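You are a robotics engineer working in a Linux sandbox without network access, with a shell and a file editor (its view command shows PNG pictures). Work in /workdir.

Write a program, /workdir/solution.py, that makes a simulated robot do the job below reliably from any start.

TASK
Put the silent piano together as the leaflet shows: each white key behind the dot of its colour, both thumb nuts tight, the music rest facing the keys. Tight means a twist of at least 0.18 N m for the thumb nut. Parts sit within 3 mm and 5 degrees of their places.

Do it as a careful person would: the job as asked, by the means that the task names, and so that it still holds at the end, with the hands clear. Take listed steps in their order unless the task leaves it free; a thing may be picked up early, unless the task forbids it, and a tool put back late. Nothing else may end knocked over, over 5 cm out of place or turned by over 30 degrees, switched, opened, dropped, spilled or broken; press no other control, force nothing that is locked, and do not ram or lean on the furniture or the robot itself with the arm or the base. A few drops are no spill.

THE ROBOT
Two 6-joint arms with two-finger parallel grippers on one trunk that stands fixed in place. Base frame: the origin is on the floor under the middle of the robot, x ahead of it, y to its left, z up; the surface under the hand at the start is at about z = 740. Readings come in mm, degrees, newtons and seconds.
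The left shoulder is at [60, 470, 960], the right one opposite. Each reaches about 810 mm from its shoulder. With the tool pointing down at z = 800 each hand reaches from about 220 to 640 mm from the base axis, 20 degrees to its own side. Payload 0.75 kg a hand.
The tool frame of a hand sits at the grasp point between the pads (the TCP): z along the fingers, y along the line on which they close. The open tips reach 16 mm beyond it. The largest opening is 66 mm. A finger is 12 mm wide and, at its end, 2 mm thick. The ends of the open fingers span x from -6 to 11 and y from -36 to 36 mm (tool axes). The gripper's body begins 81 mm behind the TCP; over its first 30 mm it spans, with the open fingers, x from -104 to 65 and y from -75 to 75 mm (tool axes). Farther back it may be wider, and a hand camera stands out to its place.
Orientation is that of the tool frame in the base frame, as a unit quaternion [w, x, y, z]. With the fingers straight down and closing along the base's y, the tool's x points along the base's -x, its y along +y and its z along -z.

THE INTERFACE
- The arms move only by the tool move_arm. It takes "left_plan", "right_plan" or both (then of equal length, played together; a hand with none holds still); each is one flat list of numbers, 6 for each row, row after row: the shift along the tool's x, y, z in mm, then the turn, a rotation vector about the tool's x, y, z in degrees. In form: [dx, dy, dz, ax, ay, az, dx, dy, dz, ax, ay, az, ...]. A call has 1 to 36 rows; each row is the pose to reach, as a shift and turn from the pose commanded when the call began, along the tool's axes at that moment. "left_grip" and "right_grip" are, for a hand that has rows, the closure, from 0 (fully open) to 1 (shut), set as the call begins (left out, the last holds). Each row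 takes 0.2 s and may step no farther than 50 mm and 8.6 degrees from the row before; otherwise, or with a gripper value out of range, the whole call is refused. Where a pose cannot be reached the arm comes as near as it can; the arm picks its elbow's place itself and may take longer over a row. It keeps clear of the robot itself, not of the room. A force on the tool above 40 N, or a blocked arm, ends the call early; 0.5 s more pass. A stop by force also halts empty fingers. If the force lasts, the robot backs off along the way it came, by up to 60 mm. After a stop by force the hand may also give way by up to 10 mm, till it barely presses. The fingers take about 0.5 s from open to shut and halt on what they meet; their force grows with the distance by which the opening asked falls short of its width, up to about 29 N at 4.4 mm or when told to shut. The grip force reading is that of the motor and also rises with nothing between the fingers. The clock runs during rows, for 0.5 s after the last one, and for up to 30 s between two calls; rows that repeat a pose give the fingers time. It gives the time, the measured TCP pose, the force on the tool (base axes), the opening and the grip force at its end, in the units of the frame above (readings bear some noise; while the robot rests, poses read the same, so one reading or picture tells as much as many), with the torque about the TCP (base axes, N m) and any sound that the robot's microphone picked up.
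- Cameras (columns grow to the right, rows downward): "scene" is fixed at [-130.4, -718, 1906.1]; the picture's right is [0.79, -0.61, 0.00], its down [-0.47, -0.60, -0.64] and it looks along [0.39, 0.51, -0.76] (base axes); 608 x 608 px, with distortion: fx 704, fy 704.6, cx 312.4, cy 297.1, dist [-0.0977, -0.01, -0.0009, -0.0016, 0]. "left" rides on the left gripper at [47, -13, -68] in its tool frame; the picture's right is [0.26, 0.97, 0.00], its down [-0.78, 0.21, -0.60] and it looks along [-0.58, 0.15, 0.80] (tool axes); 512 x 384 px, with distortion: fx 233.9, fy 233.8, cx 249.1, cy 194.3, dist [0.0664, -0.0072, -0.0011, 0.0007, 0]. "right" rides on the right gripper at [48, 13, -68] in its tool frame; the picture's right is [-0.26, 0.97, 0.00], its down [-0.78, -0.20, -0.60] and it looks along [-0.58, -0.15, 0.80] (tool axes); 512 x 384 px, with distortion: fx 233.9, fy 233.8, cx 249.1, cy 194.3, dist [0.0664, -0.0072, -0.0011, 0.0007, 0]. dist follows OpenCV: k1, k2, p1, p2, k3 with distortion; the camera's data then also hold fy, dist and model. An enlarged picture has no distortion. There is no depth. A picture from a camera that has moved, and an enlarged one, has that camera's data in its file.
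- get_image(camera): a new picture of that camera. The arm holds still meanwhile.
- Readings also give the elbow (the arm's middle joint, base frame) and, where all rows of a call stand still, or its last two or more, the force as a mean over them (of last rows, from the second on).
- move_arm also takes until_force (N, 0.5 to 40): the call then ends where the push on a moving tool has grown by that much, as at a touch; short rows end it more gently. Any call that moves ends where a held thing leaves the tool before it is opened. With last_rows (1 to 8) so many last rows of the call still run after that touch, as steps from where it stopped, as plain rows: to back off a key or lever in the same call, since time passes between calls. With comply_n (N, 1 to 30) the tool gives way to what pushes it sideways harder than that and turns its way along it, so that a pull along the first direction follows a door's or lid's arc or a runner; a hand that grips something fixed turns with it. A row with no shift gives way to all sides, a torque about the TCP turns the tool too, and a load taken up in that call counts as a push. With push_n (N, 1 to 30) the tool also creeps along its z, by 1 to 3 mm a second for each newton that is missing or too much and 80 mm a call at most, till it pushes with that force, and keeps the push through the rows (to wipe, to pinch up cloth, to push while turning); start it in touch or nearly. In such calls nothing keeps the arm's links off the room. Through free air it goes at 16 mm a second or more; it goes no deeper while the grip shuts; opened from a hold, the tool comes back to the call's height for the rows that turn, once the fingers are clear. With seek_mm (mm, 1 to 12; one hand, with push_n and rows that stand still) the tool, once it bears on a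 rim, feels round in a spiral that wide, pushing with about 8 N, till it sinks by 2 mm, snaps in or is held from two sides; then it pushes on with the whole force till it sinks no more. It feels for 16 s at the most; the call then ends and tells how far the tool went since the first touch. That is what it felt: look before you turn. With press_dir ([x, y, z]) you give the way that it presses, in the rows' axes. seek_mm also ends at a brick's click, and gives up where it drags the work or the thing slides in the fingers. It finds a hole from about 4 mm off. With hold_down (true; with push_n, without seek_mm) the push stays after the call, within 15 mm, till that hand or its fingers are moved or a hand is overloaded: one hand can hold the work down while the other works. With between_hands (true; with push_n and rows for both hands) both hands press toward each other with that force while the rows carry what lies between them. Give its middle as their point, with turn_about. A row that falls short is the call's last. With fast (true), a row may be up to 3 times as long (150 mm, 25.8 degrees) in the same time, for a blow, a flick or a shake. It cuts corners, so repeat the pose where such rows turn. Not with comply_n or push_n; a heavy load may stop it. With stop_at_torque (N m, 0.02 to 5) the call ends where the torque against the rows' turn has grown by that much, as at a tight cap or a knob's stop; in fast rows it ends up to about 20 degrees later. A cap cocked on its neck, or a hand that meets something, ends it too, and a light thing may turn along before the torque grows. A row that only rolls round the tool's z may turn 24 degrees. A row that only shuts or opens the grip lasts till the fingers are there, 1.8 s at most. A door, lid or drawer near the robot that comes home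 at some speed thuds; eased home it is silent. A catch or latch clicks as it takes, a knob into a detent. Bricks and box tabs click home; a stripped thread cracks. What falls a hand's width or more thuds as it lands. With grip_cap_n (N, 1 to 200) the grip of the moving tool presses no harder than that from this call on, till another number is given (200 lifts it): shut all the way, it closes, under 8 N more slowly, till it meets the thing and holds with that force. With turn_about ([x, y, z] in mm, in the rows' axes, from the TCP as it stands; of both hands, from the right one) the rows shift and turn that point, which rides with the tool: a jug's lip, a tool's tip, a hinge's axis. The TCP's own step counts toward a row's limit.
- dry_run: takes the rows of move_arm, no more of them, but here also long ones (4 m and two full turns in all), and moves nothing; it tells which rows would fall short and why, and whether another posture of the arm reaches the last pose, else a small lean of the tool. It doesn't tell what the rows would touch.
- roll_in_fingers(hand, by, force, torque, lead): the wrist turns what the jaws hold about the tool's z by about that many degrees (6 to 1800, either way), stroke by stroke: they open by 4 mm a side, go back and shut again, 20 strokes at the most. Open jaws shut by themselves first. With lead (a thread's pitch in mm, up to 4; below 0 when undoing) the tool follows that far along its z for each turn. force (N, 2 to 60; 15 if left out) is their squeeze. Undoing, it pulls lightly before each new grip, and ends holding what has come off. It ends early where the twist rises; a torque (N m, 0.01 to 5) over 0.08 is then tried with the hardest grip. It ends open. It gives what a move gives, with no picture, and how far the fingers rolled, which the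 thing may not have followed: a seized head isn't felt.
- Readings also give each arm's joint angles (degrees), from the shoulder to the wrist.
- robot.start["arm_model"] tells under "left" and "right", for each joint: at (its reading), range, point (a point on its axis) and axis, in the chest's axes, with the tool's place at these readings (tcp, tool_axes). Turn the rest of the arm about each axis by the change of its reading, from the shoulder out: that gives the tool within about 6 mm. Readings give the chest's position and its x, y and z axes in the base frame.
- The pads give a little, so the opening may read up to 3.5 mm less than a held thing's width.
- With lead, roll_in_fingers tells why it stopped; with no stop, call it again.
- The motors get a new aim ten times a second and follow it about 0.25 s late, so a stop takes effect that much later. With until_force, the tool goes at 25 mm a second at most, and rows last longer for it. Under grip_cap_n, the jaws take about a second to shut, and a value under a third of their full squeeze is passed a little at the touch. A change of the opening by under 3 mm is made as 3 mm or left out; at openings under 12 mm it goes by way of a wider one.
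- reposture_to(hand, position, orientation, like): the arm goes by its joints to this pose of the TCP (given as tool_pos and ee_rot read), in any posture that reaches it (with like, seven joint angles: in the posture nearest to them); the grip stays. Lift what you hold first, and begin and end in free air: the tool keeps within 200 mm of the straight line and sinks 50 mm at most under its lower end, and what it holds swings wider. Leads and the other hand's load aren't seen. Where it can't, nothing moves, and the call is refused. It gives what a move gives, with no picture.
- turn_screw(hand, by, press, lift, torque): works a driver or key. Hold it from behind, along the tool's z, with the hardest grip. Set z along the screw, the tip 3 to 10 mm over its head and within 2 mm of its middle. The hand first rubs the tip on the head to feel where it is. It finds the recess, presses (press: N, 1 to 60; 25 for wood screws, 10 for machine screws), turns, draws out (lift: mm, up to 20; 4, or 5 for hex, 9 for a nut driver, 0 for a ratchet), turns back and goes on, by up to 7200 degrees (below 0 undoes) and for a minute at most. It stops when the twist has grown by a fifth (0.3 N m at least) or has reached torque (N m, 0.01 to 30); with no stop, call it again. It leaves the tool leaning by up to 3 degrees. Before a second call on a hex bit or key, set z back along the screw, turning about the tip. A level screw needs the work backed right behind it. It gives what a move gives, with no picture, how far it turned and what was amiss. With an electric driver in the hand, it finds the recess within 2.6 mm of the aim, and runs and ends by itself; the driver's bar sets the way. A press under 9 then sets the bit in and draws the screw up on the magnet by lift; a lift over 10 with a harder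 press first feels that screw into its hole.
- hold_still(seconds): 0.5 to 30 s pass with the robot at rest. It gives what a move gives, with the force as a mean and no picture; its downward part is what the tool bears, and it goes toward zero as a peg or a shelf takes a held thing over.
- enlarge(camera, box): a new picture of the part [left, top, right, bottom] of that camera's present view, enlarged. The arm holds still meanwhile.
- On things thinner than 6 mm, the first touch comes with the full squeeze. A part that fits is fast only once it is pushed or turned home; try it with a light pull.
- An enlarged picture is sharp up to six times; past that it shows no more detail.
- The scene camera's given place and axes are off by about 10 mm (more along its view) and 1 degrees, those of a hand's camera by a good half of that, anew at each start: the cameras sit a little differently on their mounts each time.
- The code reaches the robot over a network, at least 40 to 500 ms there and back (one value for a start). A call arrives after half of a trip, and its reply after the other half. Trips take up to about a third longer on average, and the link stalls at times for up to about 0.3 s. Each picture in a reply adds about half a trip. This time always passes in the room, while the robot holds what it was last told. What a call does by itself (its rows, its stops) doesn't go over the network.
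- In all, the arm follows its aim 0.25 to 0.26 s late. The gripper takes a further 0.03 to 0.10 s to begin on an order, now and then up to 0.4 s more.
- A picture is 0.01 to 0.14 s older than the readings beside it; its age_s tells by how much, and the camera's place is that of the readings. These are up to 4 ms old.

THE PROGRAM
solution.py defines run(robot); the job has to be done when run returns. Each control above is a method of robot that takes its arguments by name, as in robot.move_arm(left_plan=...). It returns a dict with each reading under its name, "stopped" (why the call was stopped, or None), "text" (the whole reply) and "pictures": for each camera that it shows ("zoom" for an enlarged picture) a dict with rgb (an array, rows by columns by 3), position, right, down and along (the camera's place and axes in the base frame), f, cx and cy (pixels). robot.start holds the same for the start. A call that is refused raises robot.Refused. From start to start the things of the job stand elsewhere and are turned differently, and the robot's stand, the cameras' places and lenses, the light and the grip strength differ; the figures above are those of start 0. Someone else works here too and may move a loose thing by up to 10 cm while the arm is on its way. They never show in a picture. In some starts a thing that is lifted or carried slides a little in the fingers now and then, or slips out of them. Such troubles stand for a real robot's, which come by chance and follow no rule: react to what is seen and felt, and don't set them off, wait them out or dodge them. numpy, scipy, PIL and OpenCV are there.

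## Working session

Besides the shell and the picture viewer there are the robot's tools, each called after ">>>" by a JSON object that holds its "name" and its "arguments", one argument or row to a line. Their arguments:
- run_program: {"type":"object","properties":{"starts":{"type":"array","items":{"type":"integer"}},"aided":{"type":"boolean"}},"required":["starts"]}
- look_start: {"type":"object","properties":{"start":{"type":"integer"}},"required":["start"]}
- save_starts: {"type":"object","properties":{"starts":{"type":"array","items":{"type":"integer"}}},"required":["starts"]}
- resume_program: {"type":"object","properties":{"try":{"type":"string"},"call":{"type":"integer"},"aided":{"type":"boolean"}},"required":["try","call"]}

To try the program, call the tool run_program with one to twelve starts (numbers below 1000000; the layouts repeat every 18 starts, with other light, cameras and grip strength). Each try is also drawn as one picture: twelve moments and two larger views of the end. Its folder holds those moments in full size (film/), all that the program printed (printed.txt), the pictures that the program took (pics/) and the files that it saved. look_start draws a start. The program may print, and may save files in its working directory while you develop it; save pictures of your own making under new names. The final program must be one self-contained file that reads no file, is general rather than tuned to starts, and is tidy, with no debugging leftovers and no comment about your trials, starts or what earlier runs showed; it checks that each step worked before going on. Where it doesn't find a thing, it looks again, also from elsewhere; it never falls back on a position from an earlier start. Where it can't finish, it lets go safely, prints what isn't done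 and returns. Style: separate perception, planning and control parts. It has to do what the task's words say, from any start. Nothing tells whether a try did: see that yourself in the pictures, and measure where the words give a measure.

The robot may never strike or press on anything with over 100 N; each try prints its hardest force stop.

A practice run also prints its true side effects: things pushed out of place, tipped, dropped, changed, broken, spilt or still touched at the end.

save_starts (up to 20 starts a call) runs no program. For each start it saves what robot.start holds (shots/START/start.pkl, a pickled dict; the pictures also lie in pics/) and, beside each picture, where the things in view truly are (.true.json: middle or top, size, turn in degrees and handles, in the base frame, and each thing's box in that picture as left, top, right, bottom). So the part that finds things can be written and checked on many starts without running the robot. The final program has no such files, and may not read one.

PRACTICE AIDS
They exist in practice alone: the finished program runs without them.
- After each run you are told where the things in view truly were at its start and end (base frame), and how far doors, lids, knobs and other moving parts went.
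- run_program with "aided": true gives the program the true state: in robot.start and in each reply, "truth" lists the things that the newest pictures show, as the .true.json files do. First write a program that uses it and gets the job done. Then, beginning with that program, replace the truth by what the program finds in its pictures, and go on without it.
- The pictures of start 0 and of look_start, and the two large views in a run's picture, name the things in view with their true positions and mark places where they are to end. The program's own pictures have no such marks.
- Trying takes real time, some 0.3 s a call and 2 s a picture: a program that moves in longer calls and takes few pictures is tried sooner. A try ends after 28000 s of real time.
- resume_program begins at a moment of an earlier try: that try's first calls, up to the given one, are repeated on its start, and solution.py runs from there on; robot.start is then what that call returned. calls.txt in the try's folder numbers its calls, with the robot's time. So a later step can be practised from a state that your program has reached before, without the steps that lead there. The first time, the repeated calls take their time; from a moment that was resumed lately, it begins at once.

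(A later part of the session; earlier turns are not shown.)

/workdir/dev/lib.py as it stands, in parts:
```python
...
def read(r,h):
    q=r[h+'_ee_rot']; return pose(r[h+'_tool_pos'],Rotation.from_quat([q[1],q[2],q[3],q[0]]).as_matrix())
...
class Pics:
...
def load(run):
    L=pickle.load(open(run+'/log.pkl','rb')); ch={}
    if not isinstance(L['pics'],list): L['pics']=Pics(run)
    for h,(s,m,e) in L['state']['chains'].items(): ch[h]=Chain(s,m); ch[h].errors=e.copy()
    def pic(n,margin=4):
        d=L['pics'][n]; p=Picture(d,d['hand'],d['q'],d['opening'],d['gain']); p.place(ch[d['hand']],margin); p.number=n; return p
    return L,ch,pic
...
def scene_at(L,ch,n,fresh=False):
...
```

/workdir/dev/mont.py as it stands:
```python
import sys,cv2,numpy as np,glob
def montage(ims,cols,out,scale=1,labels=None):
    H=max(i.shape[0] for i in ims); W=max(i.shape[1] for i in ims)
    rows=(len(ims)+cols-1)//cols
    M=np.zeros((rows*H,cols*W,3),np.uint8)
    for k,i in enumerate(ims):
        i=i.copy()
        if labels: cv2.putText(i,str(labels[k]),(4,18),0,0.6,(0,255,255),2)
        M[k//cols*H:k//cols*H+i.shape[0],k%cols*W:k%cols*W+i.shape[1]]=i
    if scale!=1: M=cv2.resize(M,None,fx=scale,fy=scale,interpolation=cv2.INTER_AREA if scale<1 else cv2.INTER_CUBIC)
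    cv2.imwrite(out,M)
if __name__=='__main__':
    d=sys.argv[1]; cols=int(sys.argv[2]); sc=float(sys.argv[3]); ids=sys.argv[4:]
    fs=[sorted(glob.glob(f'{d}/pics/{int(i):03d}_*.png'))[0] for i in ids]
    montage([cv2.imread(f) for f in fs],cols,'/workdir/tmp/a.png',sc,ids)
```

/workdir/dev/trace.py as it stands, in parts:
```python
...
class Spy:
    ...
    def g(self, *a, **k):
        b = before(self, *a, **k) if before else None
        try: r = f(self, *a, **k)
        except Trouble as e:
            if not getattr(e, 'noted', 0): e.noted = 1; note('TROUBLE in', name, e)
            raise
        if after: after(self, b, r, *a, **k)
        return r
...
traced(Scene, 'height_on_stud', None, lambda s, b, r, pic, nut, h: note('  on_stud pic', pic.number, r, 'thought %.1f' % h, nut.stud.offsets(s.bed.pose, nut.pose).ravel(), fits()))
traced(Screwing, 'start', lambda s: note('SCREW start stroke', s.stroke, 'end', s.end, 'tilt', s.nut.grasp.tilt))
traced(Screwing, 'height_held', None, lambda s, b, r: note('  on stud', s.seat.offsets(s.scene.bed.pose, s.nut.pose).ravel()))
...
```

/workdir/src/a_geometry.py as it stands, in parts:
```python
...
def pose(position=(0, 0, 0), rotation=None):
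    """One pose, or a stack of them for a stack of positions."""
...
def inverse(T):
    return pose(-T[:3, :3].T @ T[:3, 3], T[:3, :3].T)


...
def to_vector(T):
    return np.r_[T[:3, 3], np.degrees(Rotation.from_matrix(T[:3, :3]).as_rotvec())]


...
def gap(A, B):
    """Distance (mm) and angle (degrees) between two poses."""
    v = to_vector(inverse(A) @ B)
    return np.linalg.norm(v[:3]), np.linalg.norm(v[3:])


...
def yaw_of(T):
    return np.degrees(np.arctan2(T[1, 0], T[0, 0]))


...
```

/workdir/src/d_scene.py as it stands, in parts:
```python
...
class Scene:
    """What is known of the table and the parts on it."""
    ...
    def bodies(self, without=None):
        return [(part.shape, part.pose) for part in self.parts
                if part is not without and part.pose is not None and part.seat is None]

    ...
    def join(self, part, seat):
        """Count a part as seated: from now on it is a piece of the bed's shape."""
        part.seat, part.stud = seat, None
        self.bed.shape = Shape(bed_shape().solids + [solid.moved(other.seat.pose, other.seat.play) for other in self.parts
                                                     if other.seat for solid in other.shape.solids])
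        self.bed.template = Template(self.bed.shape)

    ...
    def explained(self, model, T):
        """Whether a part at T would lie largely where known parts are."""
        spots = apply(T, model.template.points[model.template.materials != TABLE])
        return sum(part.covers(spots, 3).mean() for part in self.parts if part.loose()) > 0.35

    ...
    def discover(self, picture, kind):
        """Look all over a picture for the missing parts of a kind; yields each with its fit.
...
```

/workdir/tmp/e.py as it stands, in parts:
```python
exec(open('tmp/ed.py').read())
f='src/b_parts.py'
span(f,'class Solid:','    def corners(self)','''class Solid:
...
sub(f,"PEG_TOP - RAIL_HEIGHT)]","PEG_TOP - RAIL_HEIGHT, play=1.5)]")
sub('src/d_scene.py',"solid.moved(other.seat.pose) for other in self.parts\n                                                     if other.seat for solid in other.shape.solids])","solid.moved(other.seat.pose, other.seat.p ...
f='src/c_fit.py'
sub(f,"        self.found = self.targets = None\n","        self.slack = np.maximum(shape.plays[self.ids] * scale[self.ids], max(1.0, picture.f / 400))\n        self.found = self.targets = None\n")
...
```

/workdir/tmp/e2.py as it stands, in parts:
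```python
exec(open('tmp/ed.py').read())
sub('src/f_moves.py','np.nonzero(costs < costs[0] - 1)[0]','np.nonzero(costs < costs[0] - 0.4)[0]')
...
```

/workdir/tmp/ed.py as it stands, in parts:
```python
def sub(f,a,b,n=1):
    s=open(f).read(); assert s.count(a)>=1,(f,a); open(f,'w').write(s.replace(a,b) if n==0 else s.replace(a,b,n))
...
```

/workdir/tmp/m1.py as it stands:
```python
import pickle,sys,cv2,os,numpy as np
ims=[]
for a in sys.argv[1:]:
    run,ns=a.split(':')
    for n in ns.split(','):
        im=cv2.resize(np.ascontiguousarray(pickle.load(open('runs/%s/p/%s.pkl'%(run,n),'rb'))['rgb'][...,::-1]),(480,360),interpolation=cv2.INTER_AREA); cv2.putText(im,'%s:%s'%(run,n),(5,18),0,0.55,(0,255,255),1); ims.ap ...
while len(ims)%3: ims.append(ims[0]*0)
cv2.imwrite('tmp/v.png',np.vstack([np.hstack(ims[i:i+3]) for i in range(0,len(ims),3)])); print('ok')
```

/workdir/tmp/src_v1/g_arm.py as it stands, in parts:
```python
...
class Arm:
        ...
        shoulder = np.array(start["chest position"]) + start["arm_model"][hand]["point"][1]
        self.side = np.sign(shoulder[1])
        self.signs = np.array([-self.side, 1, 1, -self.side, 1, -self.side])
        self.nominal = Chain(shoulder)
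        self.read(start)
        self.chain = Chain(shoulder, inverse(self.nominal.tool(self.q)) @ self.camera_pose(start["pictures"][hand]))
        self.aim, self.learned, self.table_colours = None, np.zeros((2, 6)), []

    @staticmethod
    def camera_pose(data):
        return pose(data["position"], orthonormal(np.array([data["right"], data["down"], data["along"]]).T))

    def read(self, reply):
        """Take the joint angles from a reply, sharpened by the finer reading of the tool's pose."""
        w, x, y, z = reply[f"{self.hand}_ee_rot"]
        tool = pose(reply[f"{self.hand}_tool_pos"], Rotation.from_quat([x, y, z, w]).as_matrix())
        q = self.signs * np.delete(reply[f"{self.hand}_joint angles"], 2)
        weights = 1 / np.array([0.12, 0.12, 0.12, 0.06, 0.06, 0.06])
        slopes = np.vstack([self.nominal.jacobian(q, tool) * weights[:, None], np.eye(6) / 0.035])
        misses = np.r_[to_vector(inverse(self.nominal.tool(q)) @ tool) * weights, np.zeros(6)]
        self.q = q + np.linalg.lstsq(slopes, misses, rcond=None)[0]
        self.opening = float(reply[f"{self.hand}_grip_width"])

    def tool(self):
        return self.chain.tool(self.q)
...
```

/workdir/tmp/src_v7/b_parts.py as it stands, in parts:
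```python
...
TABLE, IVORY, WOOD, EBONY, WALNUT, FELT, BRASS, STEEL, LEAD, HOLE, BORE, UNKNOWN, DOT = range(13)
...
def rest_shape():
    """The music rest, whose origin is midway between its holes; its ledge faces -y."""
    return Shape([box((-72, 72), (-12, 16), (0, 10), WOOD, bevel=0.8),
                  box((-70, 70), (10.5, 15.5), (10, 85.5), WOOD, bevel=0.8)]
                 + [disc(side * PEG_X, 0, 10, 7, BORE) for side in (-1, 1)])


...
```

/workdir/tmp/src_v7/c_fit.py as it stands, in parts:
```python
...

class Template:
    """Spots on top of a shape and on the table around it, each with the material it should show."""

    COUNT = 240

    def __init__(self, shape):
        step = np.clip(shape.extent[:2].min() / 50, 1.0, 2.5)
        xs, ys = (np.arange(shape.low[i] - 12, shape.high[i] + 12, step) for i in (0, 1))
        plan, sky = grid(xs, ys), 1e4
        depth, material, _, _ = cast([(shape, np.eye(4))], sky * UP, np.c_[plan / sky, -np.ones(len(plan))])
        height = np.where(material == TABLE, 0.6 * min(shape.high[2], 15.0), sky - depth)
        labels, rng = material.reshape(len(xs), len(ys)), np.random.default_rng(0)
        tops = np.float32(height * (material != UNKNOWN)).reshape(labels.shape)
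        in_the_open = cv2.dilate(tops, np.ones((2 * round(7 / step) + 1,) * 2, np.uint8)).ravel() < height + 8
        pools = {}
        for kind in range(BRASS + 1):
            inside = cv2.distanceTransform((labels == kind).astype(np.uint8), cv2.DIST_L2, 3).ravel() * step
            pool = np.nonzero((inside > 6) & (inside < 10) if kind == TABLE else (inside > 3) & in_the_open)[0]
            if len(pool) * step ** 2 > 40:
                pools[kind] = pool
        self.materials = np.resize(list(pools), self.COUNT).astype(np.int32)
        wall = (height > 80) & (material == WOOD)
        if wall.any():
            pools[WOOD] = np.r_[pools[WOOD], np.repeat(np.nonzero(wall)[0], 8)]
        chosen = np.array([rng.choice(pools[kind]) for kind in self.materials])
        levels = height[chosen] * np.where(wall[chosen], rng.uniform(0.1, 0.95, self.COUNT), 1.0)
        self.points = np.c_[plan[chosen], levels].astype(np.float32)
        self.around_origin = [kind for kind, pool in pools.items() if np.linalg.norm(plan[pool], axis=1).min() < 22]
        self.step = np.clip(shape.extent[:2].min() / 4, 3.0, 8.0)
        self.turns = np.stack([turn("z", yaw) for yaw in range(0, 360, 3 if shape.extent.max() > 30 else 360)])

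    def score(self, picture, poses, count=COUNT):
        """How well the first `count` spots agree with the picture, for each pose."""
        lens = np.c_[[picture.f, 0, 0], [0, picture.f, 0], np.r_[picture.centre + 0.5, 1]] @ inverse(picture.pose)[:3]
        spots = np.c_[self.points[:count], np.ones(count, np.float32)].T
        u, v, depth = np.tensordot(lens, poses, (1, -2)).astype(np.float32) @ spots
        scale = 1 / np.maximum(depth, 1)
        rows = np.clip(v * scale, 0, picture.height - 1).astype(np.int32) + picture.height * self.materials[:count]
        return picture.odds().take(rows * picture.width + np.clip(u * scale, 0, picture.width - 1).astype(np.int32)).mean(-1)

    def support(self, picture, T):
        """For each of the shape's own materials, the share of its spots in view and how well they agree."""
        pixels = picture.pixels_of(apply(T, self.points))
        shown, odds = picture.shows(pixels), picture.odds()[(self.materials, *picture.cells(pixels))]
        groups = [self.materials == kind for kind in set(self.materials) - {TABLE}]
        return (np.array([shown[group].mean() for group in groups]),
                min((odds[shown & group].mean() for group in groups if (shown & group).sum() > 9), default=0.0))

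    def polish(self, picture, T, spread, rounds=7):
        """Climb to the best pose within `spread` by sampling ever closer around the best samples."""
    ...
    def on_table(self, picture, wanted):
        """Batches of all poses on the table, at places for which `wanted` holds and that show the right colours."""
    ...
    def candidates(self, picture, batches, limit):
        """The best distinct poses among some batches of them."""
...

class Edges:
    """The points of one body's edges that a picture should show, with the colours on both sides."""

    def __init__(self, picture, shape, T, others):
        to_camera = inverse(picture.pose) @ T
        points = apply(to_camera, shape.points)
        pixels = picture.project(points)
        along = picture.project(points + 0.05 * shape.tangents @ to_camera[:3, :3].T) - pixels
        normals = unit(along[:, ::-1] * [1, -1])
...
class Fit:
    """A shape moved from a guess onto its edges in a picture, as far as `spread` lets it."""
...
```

View /workdir/tmp/v.png

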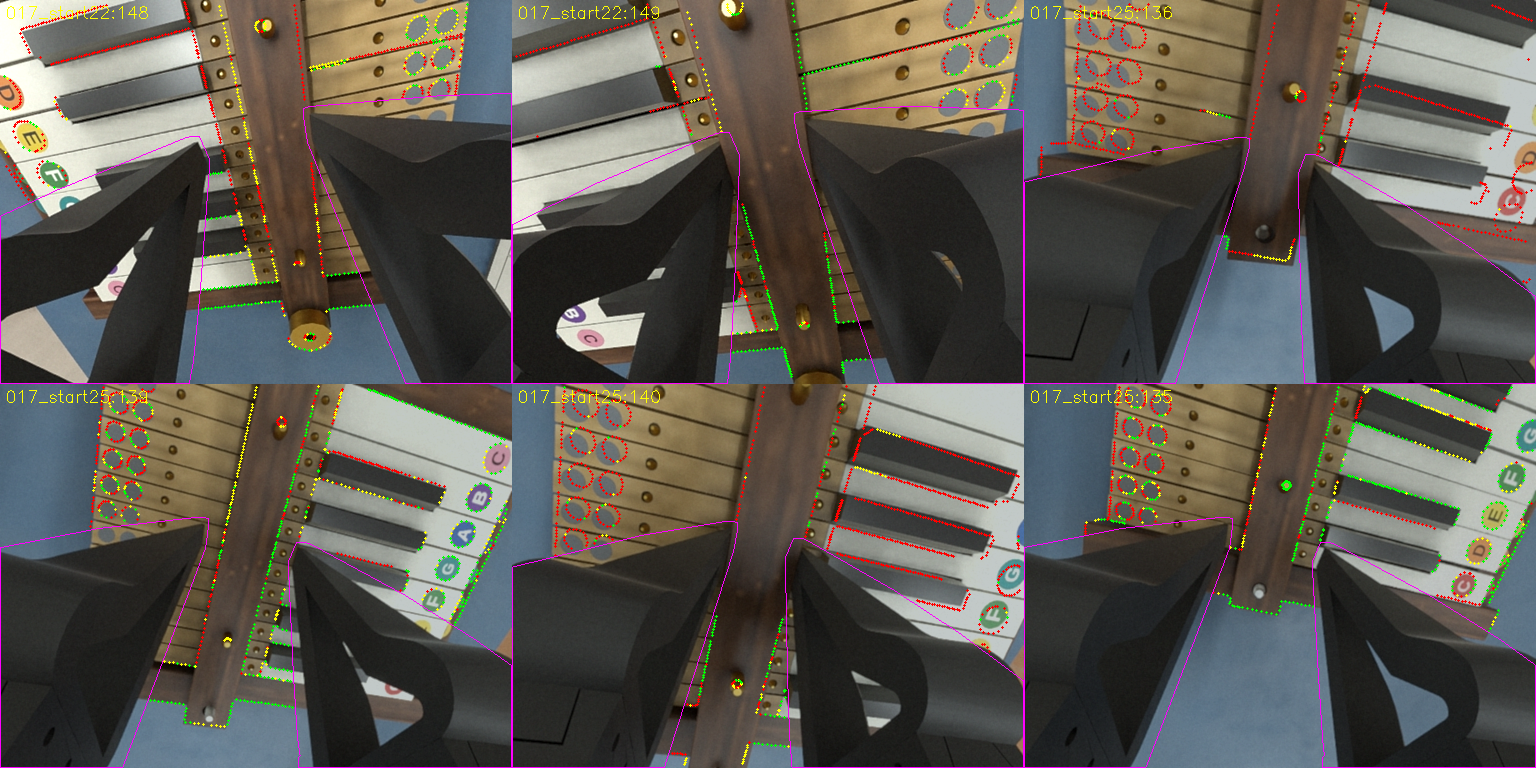

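```bash
cd /workdir; grep -h "out of reach" runs/01[67]_*/notes.txt | sed -E 's/.*\(row [0-9]+: //' | sed -E 's/[0-9]+\.[0-9]+/N/g' | cut -c1-110 | sort | uniq -c; grep -c "out of reach" runs/017_*/notes.txt | tr '\n' ' '; echo; grep -h "out of reach" runs/017_*/notes.txt | sed -E 's/.*short by//' | cut -c1-30 | tr '\n' ';' | cut -c1-1500; echo; for s in 18 19 20 21 22 23 25 27 28 29 34 35; do echo "$s: $(grep -E "  on stud|comes_off|SCREW|SEATED thumb|RUB" runs/017_start$s/notes.txt | awk '/SCREW/{f=1} f' | sed -E 's/^\[[0-9 ]+\] +//; s/SCREW start stroke/|S/; s/on stud//; s/SEATED thumb nut/OK/' | tr '\n' ' ' | cut -c1-420)"; done
```

```text
      2 the arm can't take that pose from this posture; short by N mm and N degrees)"]
      2 the arm would meet the robot's body; short by N mm and N degrees)"]
runs/017_start18/notes.txt:0 runs/017_start19/notes.txt:0 runs/017_start20/notes.txt:0 runs/017_start21/notes.txt:0 runs/017_start22/notes.txt:1 runs/017_start23/notes.txt:0 runs/017_start25/notes.txt:1 runs/017_start27/notes.txt:0 runs/017_start28/notes.txt:0 runs/017_start29/notes.txt:0 runs/017_start34/notes.txt:0 runs/017_start35/notes.txt:0 
 0.0 mm and 3.0 degrees)"]; 0.0 mm and 3.0 degrees)"];

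18: |S 300.0 end -297.5 tilt 0  [0.45 0.14 6.9 ] OK |S 300.0 end -297.5 tilt 0  [ 1.26 -0.03  7.01] OK 
19: |S 300.0 end -307.5 tilt 0  [ 0.01 -0.35  6.21] OK |S 300.0 end -297.5 tilt 0  [ 0.37 -0.87  7.29] OK 
20: |S 300.0 end -307.5 tilt 0  [-0.28 -0.18  6.1 ] OK |S 300.0 end -297.5 tilt 0  [ 0.54 -0.59  6.95] OK 
21: |S 300.0 end -307.5 tilt 0  [ 0.25 -0.04  5.79] OK |S 90.0 end -80.0 tilt -20  [ 0.21 -0.28  6.79] OK RUB 
22: |S 300.0 end -297.5 tilt 0  [0.56 0.4  6.32] OK |S 300.0 end -307.5 tilt 0  [-0.7  -0.14  6.24] OK 
23: |S 300.0 end -302.5 tilt 0  [-0.09  0.06  6.29] OK |S 300.0 end -302.5 tilt 0  [-0.11 -0.34  6.29] OK 
25: |S 300.0 end -302.5 tilt 0  [ 0.09 -0.17  6.76] OK |S 300.0 end -297.5 tilt 0  [0.2  0.04 6.66] OK 
27: |S 300.0 end -302.5 tilt 0  [0.02 0.37 6.87] OK |S 300.0 end -297.5 tilt 0  [-0.25 -0.2   6.57] OK 
28: |S 300.0 end -307.5 tilt 0  [ 0.16 -0.15  6.28] OK |S 300.0 end -307.5 tilt 0  [-0.11  0.2   6.46] OK 
29: |S 300.0 end -302.5 tilt 0  [0.08 0.3  6.53] OK |S 300.0 end -302.5 tilt 0  [-0.01  0.09  6.11] OK 
34: |S 300.0 end -297.5 tilt 0  [-0.2  -0.34  6.52] OK |S 300.0 end -307.5 tilt 0  [-0.12 -0.27  6.85] OK 
35: |S 300.0 end -297.5 tilt 0  [1.67 1.74 7.72] |S 60.0 end -60 tilt -37  [-4.09 -0.23  9.56] RUB  [-1.29 -0.6   9.16]  [-0.91 -0.76 18.13] comes_off True |S 60.0 end -60 tilt -37  [0.46 0.65 7.15] OK 
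```

```bash
cd /workdir; grep -E "look|SURVEYED" runs/017_start29/notes.txt | head -30 | cut -c1-330; python3 - <<'E'
import pickle
for n in (84,91):
    d=pickle.load(open('/workdir/runs/017_start29/p/%d.pkl'%n,'rb')); print([(t['name'],t.get('centre') or t.get('middle'),t.get('yaw'),t.get('tilt')) for t in d['truth']])
    print([(r[0][:5],None if r[1] is None else r[1][:3,3].round().tolist()) for r in d['parts'] if r[4] is None])
E
cat tmp/s2.py; cat tmp/s1.py | head -40
```

```text
[10 18] look left pic 2 doubt 4.83 missing 11
[13 31] look left pic 3 doubt 2.72 missing 10
[15 37] look left pic 4 doubt 1.06 missing 9
[17 44] look left pic 5 doubt 0.70 missing 9
[20 57] look left pic 6 doubt 0.53 missing 6
[23 66] look right pic 7 doubt 3.60 missing 6
[26 78] look right pic 8 doubt 2.36 missing 6
[28 85] look right pic 9 doubt 1.16 missing 6
[30 91] look right pic 10 doubt 0.70 missing 6
[32 99] look right pic 11 doubt 0.60 missing 6
[34 105] look right pic 12 doubt 0.55 missing 6
[37 113] look left pic 13 doubt 0.49 missing ['teal ', 'black', 'black', 'music']
[41 128] look right pic 14 doubt 0.52 missing ['teal ', 'black', 'black', 'music']
[44 141] look right pic 15 doubt 0.49 missing ['teal ', 'black', 'music']
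[46 146] look right pic 16 doubt 0.48 missing ['teal ', 'music']
[50 160] look left pic 17 doubt 0.42 missing ['teal ', 'music']
[52 168] look left pic 18 doubt 0.41 missing ['music']
[54 175] look left pic 19 doubt 0.39 missing ['music']
[57 187] look right pic 20 doubt 0.45 missing ['music']
[59 195] look right pic 21 doubt 0.45 missing ['music']
[62 205] look left pic 22 doubt 0.39 missing ['music']
[66 218] look right pic 23 doubt 0.43 missing ['music']
[68 225] look right pic 24 doubt 0.43 missing ['music']
[71 235] look left pic 25 doubt 0.38 missing ['music']
[74 245] look right pic 26 doubt 0.42 missing ['music']
[77 256] look left pic 27 doubt 0.37 missing ['music']
[79 264] look left pic 28 doubt 0.37 missing ['music']
[79 264] SURVEYED [('key', [361.0, -63.0]), ('red', [447.0, 329.0]), ('ora', [414.0, 90.0]), ('yel', [445.0, 227.0]), ('gre', [445.0, -263.0]), ('tea', [339.0, 440.0]), ('blu', [429.0, -216.0]), ('pur', [428.0, 277.0]), ('pin', [441.0, 159.0]), ('bla', [415.0, -346.0]), ('bla', [419.0, -294.0]), ('bla', [479.0, -403.0]), ('bla',
[267 617] look right pic 85 doubt 0.42 missing ['music']
[269 624] look right pic 86 doubt 0.42 missing ['music']
[('key bed', [361.0, -64.0, 772.0], -90.0, 0), ('red dot key', [370.0, 18.0, 771.0], -90.0, 0), ('black key', [432.0, -296.0, 753.0], -92.0, 0), ('orange dot key', [370.0, -4.0, 771.0], -90.0, 0), ('black key', [427.0, -349.0, 753.0], -102.0, 0), ('yellow dot key', [369.0, -28.0, 771.0], -90.0, 0), ('green dot key', [370.0, -52.0, 771.0], -90.0, 0), ('black key', [492.0, -404.0, 753.0], -90.0, 0), ('teal dot key', [370.0, -76.0, 771.0], -90.0, 0), ('black key', [422.0, -455.0, 753.0], -88.0, 0), ('blue dot key', [370.0, -99.0, 771.0], -89.0, 0), ('black key', [415.0, -541.0, 753.0], -84.0, 0), ('purple dot key',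 [432.0, 227.0, 747.0], -92.0, 0), ('pink dot key', [399.0, 160.0, 756.0], -60.0, 7), ('key rail', [248.0, 238.0, 752.0], -96.0, 0), ('music rest', [259.0, -443.0, 782.0], -100.0, 0)]
[('key b', [361.0, -63.0, 740.0]), ('purpl', [428.0, 277.0, 740.0]), ('pink ', [408.0, 165.0, 743.0]), ('black', [415.0, -346.0, 740.0]), ('black', [419.0, -294.0, 740.0]), ('black', [479.0, -403.0, 740.0]), ('black', [409.0, -454.0, 740.0]), ('black', [403.0, -541.0, 740.0]), ('key r', [247.0, 238.0, 740.0]), ('thumb', [304.0, -281.0, 740.0]), ('thumb', [241.0, -313.0, 740.0]), ('music', None)]
[('key bed', [361.0, -64.0, 772.0], -90.0, 0), ('red dot key', [370.0, 18.0, 771.0], -90.0, 0), ('black key', [432.0, -296.0, 753.0], -92.0, 0), ('orange dot key', [370.0, -4.0, 771.0], -90.0, 0), ('black key', [427.0, -349.0, 753.0], -102.0, 0), ('yellow dot key', [369.0, -28.0, 771.0], -90.0, 0), ('green dot key', [370.0, -52.0, 771.0], -90.0, 0), ('black key', [492.0, -404.0, 753.0], -90.0, 0), ('teal dot key', [370.0, -76.0, 771.0], -90.0, 0), ('black key', [422.0, -455.0, 753.0], -88.0, 0), ('blue dot key', [370.0, -99.0, 771.0], -89.0, 0), ('black key', [415.0, -541.0, 753.0], -84.0, 0), ('purple dot key', [432.0, 227.0, 747.0], -92.0, 0), ('pink dot key', [399.0, 160.0, 756.0], -60.0, 7), ('key rail', [248.0, 238.0, 752.0], -96.0, 0), ('music rest', [259.0, -443.0, 782.0], -100.0, 0)]
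[('key b', [361.0, -63.0, 740.0]), ('purpl', [428.0, 277.0, 740.0]), ('pink ', [406.0, 167.0, 749.0]), ('black', [414.0, -346.0, 740.0]), ('black', [419.0, -295.0, 740.0]), ('black', [480.0, -403.0, 740.0]), ('black', [410.0, -454.0, 740.0]), ('black', [403.0, -541.0, 740.0]), ('key r', [247.0, 238.0, 740.0]), ('thumb', [304.0, -282.0, 740.0]), ('thumb', [242.0, -313.0, 740.0]), ('music', None)]
exec(open('/workdir/dev/lib.py').read())
import re
for run in sys.argv[1:]:
    L,ch,pic=load(run); ch={h:Chain(c.shoulder,c.mount) for h,c in ch.items()}; sc=Scene(ch); out=[]
    txt=open(run+'/notes.txt').read().split('SURVEYED')[0]
    ft=Scene.forget_twins
    def spy(s):
        a=len(s.missing()); ft(s)
        if len(s.missing())!=a: out.append('TWIN')
    Scene.forget_twins=spy
    for n in map(int,re.findall(r'look \w+ pic (\d+)',txt)):
        d=L['pics'][n]; p=Picture(d,d['hand'],d['q'],d['opening'],d['gain']); p.place(ch[d['hand']],4); sc.study(p); out.append('%d:%d'%(n,len(sc.missing())))
    Scene.forget_twins=ft
    print(run,' '.join(out),[p.name for p in sc.missing()],[p.pose[:2,3].round().tolist() for p in sc.parts if p.kind=='black' and p.pose is not None],flush=True)
exec(open('/workdir/dev/lib.py').read())
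sc=Scene({})
for run in sys.argv[1:]:
    L=pickle.load(open(run+'/log.pkl','rb')); S=L.get('surveyed')
    if S is None: continue
    S=S[1] if isinstance(S,tuple) else S
    P=[(p,r[1]) for p,r in zip(sc.parts,S['parts'])]
    out=[]
    for i,(a,A) in enumerate(P):
        if A is None: out.append('missing '+a.name); continue
        for b,B in P[:i]:
            if B is not None and a.kind==b.kind and np.linalg.norm(apply(A,a.shape.middle)-apply(B,b.shape.middle))<15: out.append('twin %s %s'%(a.name,A[:2,3].round()))
    err=[]
    for t in L['start'].get('truth') or []:
        if t['name'] in ('key bed',): continue
        d=min(np.linalg.norm(apply(A,a.shape.middle)[:2]-t['centre'][:2]) for a,A in P if A is not None)
        if 'key' in t['name'] or 'rest' in t['name']: err.append(d)
    print(run,out,np.round(err).astype(int))
```

```bash
cd /workdir; cat > tmp/s3.py <<'E'
exec(open('/workdir/dev/lib.py').read())
import re
run=sys.argv[1]; L,ch,pic=load('runs/'+run); txt=open('runs/'+run+'/notes.txt').read().split('SURVEYED')[0]
sc=Scene(ch); part=sc.parts[-1]; T=None
for n in range(len(L['pics'])):
    r=L['pics'][n]['parts'][-1]
    if r[1] is not None and r[2] is None: T=r[1]; break
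print(n,T[:3,3],yaw_of(T))
for n in map(int,re.findall(r'look \w+ pic (\d+)',txt)):
    p=pic(n); sh,ag=part.template.support(p,T)
    if sh.max()>0.1:
        f=Fit(p,part.shape,T,Scene.AT_REST,[]); print(n,p.hand,sh,'%.2f'%ag,f.count,'%.2f'%f.share,f.pinned,'score %.2f'%part.template.score(p,T[None])[0],'dist %.0f'%np.linalg.norm(T[:3,3]-p.pose[:3,3]))
E
python3 tmp/s3.py 017_start29; python3 tmp/s3.py 017_start23; grep -E "look|SURVEYED" runs/017_start23/notes.txt | head -24 | cut -c1-130
```

```text
97 [ 256.94 -442.05  740.3 ] -99.92996557552311
11 right [0.53] 0.98 28 0.93 True score 0.33 dist 356
14 right [0.17] 0.67 34 1.00 True score 0.09 dist 470
15 right [1.] 0.62 115 0.69 True score 0.08 dist 350
16 right [0.85] 0.43 75 0.73 True score -0.07 dist 312
20 right [0.7] 0.99 74 0.95 False score 0.28 dist 356
21 right [1.] 0.99 128 0.75 True score 0.34 dist 381
26 right [0.82] 0.49 96 0.93 True score 0.03 dist 372
105 [ 339.68 -446.84  740.62] -94.66558319468801
4 left [1.] 0.78 105 1.00 True score 0.56 dist 625
13 right [0.28] 0.90 29 0.71 True score 0.29 dist 393
[10 18] look left pic 2 doubt 4.87 missing 13
[13 29] look left pic 3 doubt 3.04 missing 13
[15 36] look left pic 4 doubt 1.96 missing 13
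[18 48] look left pic 5 doubt 1.12 missing 12
[20 52] look left pic 6 doubt 0.91 missing 12
[23 62] look left pic 7 doubt 0.68 missing 12
[25 69] look left pic 8 doubt 0.63 missing 8
[28 78] look left pic 9 doubt 0.61 missing 8
[30 82] look left pic 10 doubt 0.59 missing 6
[33 92] look right pic 11 doubt 3.87 missing 6
[36 102] look right pic 12 doubt 2.56 missing 6
[39 114] look right pic 13 doubt 1.41 missing 6
[41 123] look right pic 14 doubt 1.13 missing ['teal ', 'purpl', 'pink ', 'black', 'music']
[43 129] look right pic 15 doubt 0.54 missing ['teal ', 'purpl', 'pink ', 'black', 'music']
[46 136] look left pic 16 doubt 0.55 missing ['teal ', 'pink ', 'black', 'music']
[48 142] look left pic 17 doubt 0.48 missing ['teal ', 'pink ', 'black', 'music']
[51 150] look left pic 18 doubt 0.40 missing ['teal ', 'pink ', 'black', 'music']
[53 155] look left pic 19 doubt 0.40 missing ['pink ', 'black', 'music']
[55 160] look left pic 20 doubt 0.39 missing ['pink ', 'black', 'music']
[57 167] look left pic 21 doubt 0.38 missing ['pink ', 'black', 'music']
[59 171] look left pic 22 doubt 0.38 missing ['pink ', 'black', 'music']
[61 179] look left pic 23 doubt 0.37 missing ['pink ', 'black', 'music']
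[63 184] look left pic 24 doubt 0.36 missing ['pink ', 'black', 'music']
[65 192] look left pic 25 doubt 0.36 missing ['pink ', 'black', 'music']
```

```bash
cd /workdir; python3 tmp/m1.py 017_start29:11,15,16,20,21,26
```

```text
ok
```

View /workdir/tmp/v.png

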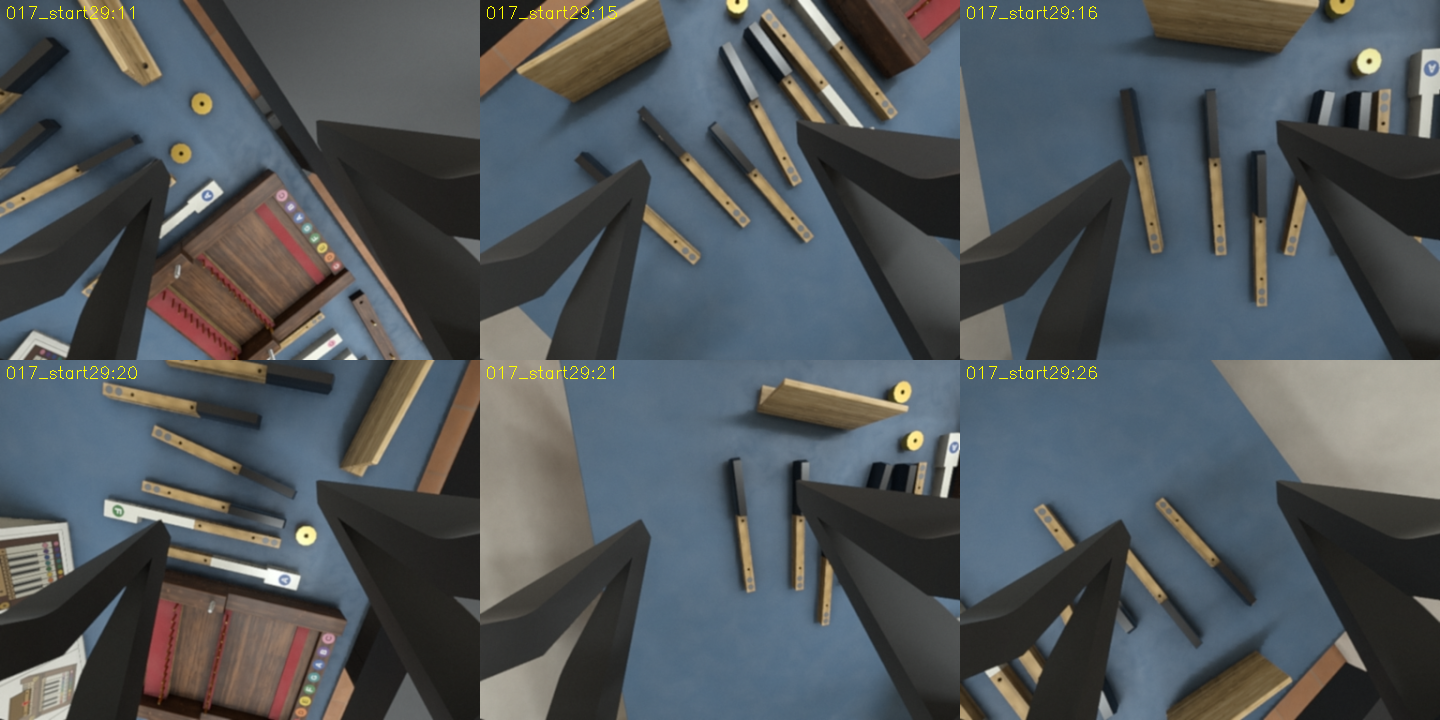

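```bash
cd /workdir; cp -r src tmp/src_v8; python3 - <<'E'
import re,glob,numpy as np
R=[]
for f in sorted(glob.glob('runs/017_*/notes.txt')):
    N=open(f).read().split('\n'); name=None
    for i,l in enumerate(N):
        if 'INSERT' in l: name=l.split()[3]; lift=float(l.split('lift ')[1].split()[0])
        if 'lowered' in l:
            o=np.array(l.split('lowered [')[1].strip(']').split(),float).reshape(-1,3)
            hold=next(N[k] for k in range(i,0,-1) if 'hold pic' in N[k]); hv=np.array(hold.split('[')[2].split(']')[0].split(),float)
            nxt=[x for x in N[i+1:i+12] if 'above_seat' in x][:1]; h=nxt[0].split()[5] if nxt else '?'
            R.append((np.ptp(o[:,2]),o[:,2].max()-lift,np.abs(o[:,:2]).max(),np.linalg.norm(hv[3:]),lift,name,h[:4],f[9:17],l.split(']')[0]))
print(len(R))
for r in sorted(R,reverse=True)[:14]: print(*[round(x,1) if isinstance(x,float) else x for x in r])
print()
for r in sorted(R,key=lambda r:-r[1])[:10]: print(*[round(x,1) if isinstance(x,float) else x for x in r])
print()
for r in R:
    if r[6] in('None','?') or float(r[6])>2.5: print(*[round(x,1) if isinstance(x,float) else x for x in r])
E
```

```text
169
11.8 8.8 4.7 3.4 0.0 key 2.01 start27/ [422 914
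5.4 11.4 0.9 4.3 0.0 blue None start23/ [115 300
4.7 5.7 1.6 3.5 1.5 red 2.36 start29/ [143 380
4.5 7.8 0.6 3.3 0.0 teal 1.34 start25/ [114 275
3.4 8.5 1.0 2.7 0.0 pink 0.34 start21/ [203 435
3.3 3.2 1.3 0.1 0.0 blue 0.23 start22/ [66 184
2.9 6.4 0.5 2.0 0.4 teal 1.48 start29/ [258 593
2.8 -1.6 0.4 0.1 8.3 black 0.08 start27/ [295 642
2.7 5.2 0.3 1.8 0.0 teal -0.5 start35/ [297 678
2.5 7.1 1.4 1.4 0.0 green 1.16 start35/ [138 351
2.3 3.7 1.3 0.2 0.0 orange -0.4 start35/ [159 397
2.2 6.0 1.6 1.7 0.9 pink 0.71 start29/ [572 1113
2.1 0.6 0.5 1.7 9.2 purple 0.79 start18/ [267 596
1.9 3.7 1.4 0.1 0.0 key -0.3 start28/ [416 889

0.1 14.0 1.2 0.9 0.0 orange -0.1 start20/ [67 188
0.1 13.8 0.9 0.5 0.0 green 1.38 start34/ [84 232
0.1 13.7 1.1 0.7 0.0 purple 0.10 start20/ [202 438
0.5 13.2 1.6 0.4 0.0 yellow 1.05 start21/ [101 246
0.0 13.2 1.1 0.8 0.0 yellow -0.2 start20/ [84 216
5.4 11.4 0.9 4.3 0.0 blue None start23/ [115 300
11.8 8.8 4.7 3.4 0.0 key 2.01 start27/ [422 914
3.4 8.5 1.0 2.7 0.0 pink 0.34 start21/ [203 435
4.5 7.8 0.6 3.3 0.0 teal 1.34 start25/ [114 275
2.5 7.1 1.4 1.4 0.0 green 1.16 start35/ [138 351

0.5 0.7 0.4 0.3 6.9 black 3.64 start18/ [336 725
0.3 0.6 0.8 0.1 8.0 black 4.82 start18/ [432 928
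0.7 1.4 0.9 0.0 0.0 key None start18/ [480 1019
0.9 1.6 0.3 0.6 0.0 orange 3.31 start19/ [103 249
0.4 0.1 0.9 0.1 8.3 black 2.67 start19/ [296 634
0.1 0.0 0.6 0.0 8.2 black None start19/ [316 664
0.2 1.6 0.3 0.0 7.8 black None start19/ [367 762
0.1 0.6 1.4 0.0 0.0 music None start19/ [771 1514
0.7 1.4 0.4 0.3 8.0 black 2.65 start20/ [269 569
0.6 0.8 0.5 0.4 6.9 black 2.86 start20/ [332 693
0.0 -0.4 0.2 0.0 7.2 black None start21/ [283 590
0.4 -0.5 0.6 0.1 2.0 red 3.96 start22/ [221 454
5.4 11.4 0.9 4.3 0.0 blue None start23/ [115 300
0.4 1.5 0.6 0.1 2.6 red 2.67 start25/ [154 356
0.7 -1.2 0.7 0.4 6.9 black None start25/ [332 751
0.6 -2.1 0.5 0.2 7.4 black 3.28 start25/ [395 902
0.2 1.6 0.9 0.5 7.1 black 2.96 start27/ [385 835
0.4 1.3 0.4 0.0 9.0 black None start28/ [365 788
0.3 -1.1 0.5 0.2 7.9 black None start28/ [382 821
0.2 -0.1 0.6 0.0 0.0 music None start28/ [697 1368
1.0 1.2 1.2 0.0 0.0 key None start29/ [721 1399
```

```bash
cd /workdir; cat tmp/ed.py; cat > tmp/p1.py <<'E'
exec(open('tmp/ed.py').read())
B,C,D='src/b_parts.py','src/c_fit.py','src/d_scene.py'
sub(C,'''        self.points = np.c_[plan[chosen], levels].astype(np.float32)
''','''        self.points = np.c_[plan[chosen], levels].astype(np.float32)
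        if wall.any():
            beside = (self.materials == TABLE) & (np.arange(self.COUNT) % 3 > 0)
            self.points[beside] = self.around_wall(plan[wall], height[wall].max(), rng.uniform(0, np.pi, beside.sum()))
''')
sub(C,'''    def score(self, picture, poses, count=COUNT):
''','''    @staticmethod
    def around_wall(footprint, top, angles):
        """Spots just outside an upright wall's outline, in its plane: the wall hides none of them."""
        x, z = np.cos(angles) * (np.ptp(footprint[:, 0]) / 2 + 9), np.sin(angles) * (top + 9)
        stretch = 1 / np.maximum(np.abs(np.cos(angles)), np.sin(angles))
        return np.c_[x * stretch, 0 * x, z * stretch] + np.r_[footprint.mean(0), 0]

    def score(self, picture, poses, count=COUNT):
''')
E
python3 tmp/p1.py; python3 tmp/s3.py 017_start29;  python3 tmp/s3.py 017_start23
```

```text
def sub(f,a,b,n=1):
    s=open(f).read(); assert s.count(a)>=1,(f,a); open(f,'w').write(s.replace(a,b) if n==0 else s.replace(a,b,n))
def span(f,a,b,new):
    s=open(f).read(); i=s.index(a); j=len(s) if b is None else s.index(b,i+1); open(f,'w').write(s[:i]+new+s[j:])
97 [ 256.94 -442.05  740.3 ] -99.92996557552311
11 right [0.53] 0.98 28 0.93 True score 0.17 dist 356
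14 right [0.17] 0.67 34 1.00 True score 0.01 dist 470
15 right [1.] 0.62 115 0.69 True score 0.48 dist 350
16 right [0.85] 0.43 75 0.73 True score 0.20 dist 312
20 right [0.7] 0.99 74 0.95 False score 0.34 dist 356
21 right [1.] 0.99 128 0.75 True score 0.51 dist 381
26 right [0.82] 0.49 96 0.93 True score 0.27 dist 372
105 [ 339.68 -446.84  740.62] -94.66558319468801
4 left [1.] 0.78 105 1.00 True score 0.16 dist 625
13 right [0.28] 0.90 29 0.71 True score 0.13 dist 393
```

```bash
cd /workdir; cat > tmp/s4.py <<'E'
exec(open('/workdir/dev/lib.py').read())
import re
src=open('src/c_fit.py').read()
tmpl={}
for nm,cond in (('old','< 0'),('half',None),('2/3','> 0')):
    s=src.replace('np.arange(self.COUNT) % 3 > 0','np.arange(self.COUNT) % 3 '+cond if cond else 'np.arange(self.COUNT) % 4 > 1'); g=dict(globals()); exec(s[s.index('class Template'):s.index('class Edges')],g); tmpl[nm]=g['Template'](rest_shape())
tot=Counter()
for run in sorted(glob.glob('runs/01[67]_*'))[int(sys.argv[1])::2]:
    L,ch,pic=load(run); txt=open(run+'/notes.txt').read().split('SURVEYED')[0]
    sc=Scene(ch); part=sc.parts[-1]; T=None
    for n in range(12,len(L['pics'])):
        r=L['pics'][n]['parts'][-1]
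        if r[1] is not None and r[2] is None: T=r[1]; break
    if T is None: continue
    out=[]
    for n in map(int,re.findall(r'look \w+ pic (\d+)',txt)):
        p=pic(n); sh,ag=part.template.support(p,T)
        if sh.max()>0.45 and np.linalg.norm(T[:3,3]-p.pose[:3,3])<600:
            o=''
            for nm,t in tmpl.items():
                part.template=t; part.pose=None; sc.hints=[]; f=list(sc.discover(p,'rest'))
                ok='Y' if f and gap(part.pose,T)[0]<8 and gap(part.pose,T)[1]<5 else 'F' if f else 'h' if any(gap(h[2],T)[0]<40 for h in sc.hints) else '-'
                o+=ok; tot[nm,ok]+=1
            out.append('%d:%s'%(n,o))
    print(run[5:],' '.join(out),flush=True)
print(sorted(tot.items()))
E
python3 tmp/s4.py 0 > tmp/o0 & python3 tmp/s4.py 1 > tmp/o1; wait; cat tmp/o0 tmp/o1
```

```text
016_start0 2:hY- 13:YYY 16:---
016_start12 12:hYY 16:--Y 18:hhh
016_start14 12:hhh 14:YYY
016_start16 16:YYY
016_start3 10:hhh 12:YYY 16:YYh
016_start8 17:YY- 18:-YF
017_start18 2:--- 3:YYY 7:-YY 10:--- 17:---
017_start20 2:Y-Y 9:Yhh 10:hYY 13:hhh 15:hhh 17:--- 18:--h
017_start22 18:YYY 19:YYY
017_start25 2:Y-h 4:--- 9:--- 13:YYY 14:YYY
017_start28 16:-YY 17:hhh 18:YY-
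017_start34 18:hhh 22:YYh 23:YYY
[(('2/3', '-'), 10), (('2/3', 'F'), 1), (('2/3', 'Y'), 16), (('2/3', 'h'), 12), (('half', '-'), 11), (('half', 'Y'), 20), (('half', 'h'), 8), (('old', '-'), 12), (('old', 'Y'), 17), (('old', 'h'), 10)]
016_start10 9:-hF 10:--- 12:hh- 16:YYY
016_start13 11:YYY 12:--- 15:h-h 17:YYY
016_start15 11:hhh 13:YYY
016_start17 9:h-h 14:hYY
016_start6 12:hhh 13:--h 19:YYY
016_start9 10:YYY 13:Y-- 21:hhh
017_start19 18:hhh 20:YYY
017_start21 11:FYY
017_start23 
017_start27 14:YYY 20:YYY 21:YY-
017_start29 11:-YY 15:--- 16:--- 20:-hh 21:YYY 26:---
017_start35 7:-YY 20:hhh 21:YhY 22:Yhh 23:YYY
[(('2/3', '-'), 8), (('2/3', 'F'), 1), (('2/3', 'Y'), 16), (('2/3', 'h'), 10), (('half', '-'), 9), (('half', 'Y'), 16), (('half', 'h'), 10), (('old', '-'), 10), (('old', 'F'), 1), (('old', 'Y'), 15), (('old', 'h'), 9)]
```

```bash
cd /workdir; cat > tmp/s5.py <<'E'
exec(open('/workdir/dev/lib.py').read())
for a in sys.argv[1:]:
    run,n=a.split(':'); n=int(n); L,ch,pic=load('runs/'+run); sc=scene_at(L,ch,n); part=sc.parts[-1]
    for k in range(12,len(L['pics'])):
        r=L['pics'][k]['parts'][-1]
        if r[1] is not None and r[2] is None: T=r[1]; break
    p=pic(n); t=part.template; B=list(t.on_table(p,lambda pl:np.ones(len(pl),bool))); A=np.concatenate(B)
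    print(a,t.around_origin,'nearest place %.1f'%np.linalg.norm(A[:,:2,3]-T[:2,3],axis=1).min(),'true score',t.score(p,T[None],15),t.score(p,T[None],48),t.score(p,T[None]))
    for g in t.candidates(p,B,3):
        spread=sc.ROUGH+0.2*np.eye(6); st=t.polish(p,g,spread); f=Fit(p,part.shape,g,4*spread,sc.bodies(part),st); sh,ag=t.support(p,f.pose)
        print('   ',to_vector(inverse(T)@g).round(),'%.2f'%t.score(p,g[None])[0],to_vector(inverse(T)@f.pose).round(),f.count,'%.2f'%f.share,f.pinned,sh,'%.2f'%ag,sc.explained(part,f.pose))
E
python3 tmp/s5.py 017_start29:15 017_start29:16 017_start29:21 017_start29:26 017_start18:10 017_start18:17 017_start25:9 016_start10:9
```

```text
017_start29:15 [0, 2] nearest place 14.9 true score [0.52] [0.58] [0.48]
    [  -2.   29.   -0.   -0.    0. -179.] 0.40 [  1.  27.  -0.   0.  -1. 180.] 61 0.34 True [0.99] 0.36 False
    [-94. 272.   1.   0.   0. -83.] 0.40 [-101.  271.    1.    0.    0.  -82.] 2 0.03 False [1.] -0.42 True
    [ 55. 191.   0.   0.  -0.  94.] 0.37 [ 55. 190.   0.   0.  -0.  91.] 7 0.09 False [0.62] 0.07 False
017_start29:16 [0, 2] nearest place 18.1 true score [0.3] [0.2] [0.2]
    [-86. 263.   1.   0.   0. -86.] 0.36 [-83. 263.   1.   0.   0. -80.] 16 0.13 False [1.] -0.14 False
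    [ 65. 197.   0.   0.  -0. 103.] 0.36 [ 69. 199.   1.   0.  -0. 104.] 15 0.13 False [0.98] -0.25 False
    [ 61. 217.   1.   0.  -0. 112.] 0.35 [ 58. 216.   1.   0.  -0. 115.] 10 0.09 False [0.96] -0.20 False
017_start29:21 [0, 2] nearest place 5.0 true score [0.52] [0.5] [0.51]
    [  3.  22.  -0.   0.  -0. 175.] 0.55 [  3.  26.  -0.   0.  -0. 178.] 45 0.24 False [1.] 0.61 False
    [-3. -4. -0.  0.  0. -5.] 0.55 [-2.  1. -0.  0.  0. -0.] 128 0.45 False [1.] 0.99 False
    [22. -6. -0.  0.  0. 13.] 0.52 [22. -7. -0.  0.  0. 11.] 9 0.10 False [1.] 0.62 False
017_start29:26 [0, 2] nearest place 14.6 true score [0.12] [0.29] [0.27]
    [ 68. 197.   0.   0.  -0. 106.] 0.45 [ 69. 197.   0.  -0.  -0. 111.] 18 0.18 False [1.] 0.09 True
    [ 60. 221.   1.   0.  -0. 109.] 0.42 [ 60. 221.   1.   0.  -0. 111.] 16 0.15 False [1.] 0.03 True
    [-33. 208.   1.   0.   0. -86.] 0.36 [-33. 208.   1.   0.   0. -86.] 0 0.00 False [0.57] 0.42 True
017_start18:10 [0, 2] nearest place 2.4 true score [0.31] [0.24] [0.19]
    [-202.  123.    0.    0.    0.  123.] 0.33 [-204.  120.   -0.   -0.   -0.  118.] 17 0.15 False [0.87] 0.07 False
    [-211.  142.    0.    0.    0.  120.] 0.29 [-211.  138.   -0.    0.    0.  114.] 10 0.08 False [0.97] -0.07 False
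    [-192.  104.    0.    0.    0.  120.] 0.27 [-192.  101.   -0.    0.   -0.  121.] 5 0.08 False [0.71] 0.18 False
017_start18:17 [0, 2] nearest place 12.3 true score [0.01] [0.04] [0.02]
    [ 35. 275.   0.   0.   0. -87.] 0.40 [ 35. 275.  -0.  -0.   0. -89.] 7 0.05 False [1.] -0.10 False
    [ 35. 252.   0.   0.   0. -75.] 0.30 [ 37. 253.   0.  -0.   0. -76.] 13 0.09 False [1.] -0.12 False
    [ 35. 299.   0.  -0.  -0. -90.] 0.27 [ 35. 299.  -0.  -0.   0. -90.] 6 0.05 False [1.] -0.17 False
017_start25:9 [0, 2] nearest place 1.6 true score [0.4] [0.35] [0.3]
    [ -19.    8.    0.   -0.   -0. -178.] 0.47 [ -19.    8.    0.   -0.    1. -177.] 57 0.15 False [0.88] 0.89 True
    [ 1.  1.  0.  0.  0. -4.] 0.43 [-0.  0.  0. -0. -0. -0.] 117 0.99 True [0.67] 0.96 True
    [-20.   2.   0.   0.   0.   5.] 0.38 [-10.   0.   0.  -0.   0.   0.] 94 0.15 False [0.68] 0.93 True
016_start10:9 [0, 2] nearest place 30.0 true score [0.52] [0.47] [0.38]
    [  -7.   31.    0.   -0.   -0. -176.] 0.51 [ -2.  25.   0.  -0.   0. 180.] 63 0.15 False [0.8] 0.91 False
    [ -28.   27.    0.   -0.   -0. -170.] 0.46 [ -27.   24.   -0.   -0.    0. -170.] 21 0.22 False [0.82] 0.86 False
    [  12.   41.    0.   -0.   -0. -176.] 0.40 [  3.  26.  -0.  -1.  -1. 179.] 61 0.15 False [0.82] 0.91 False
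```

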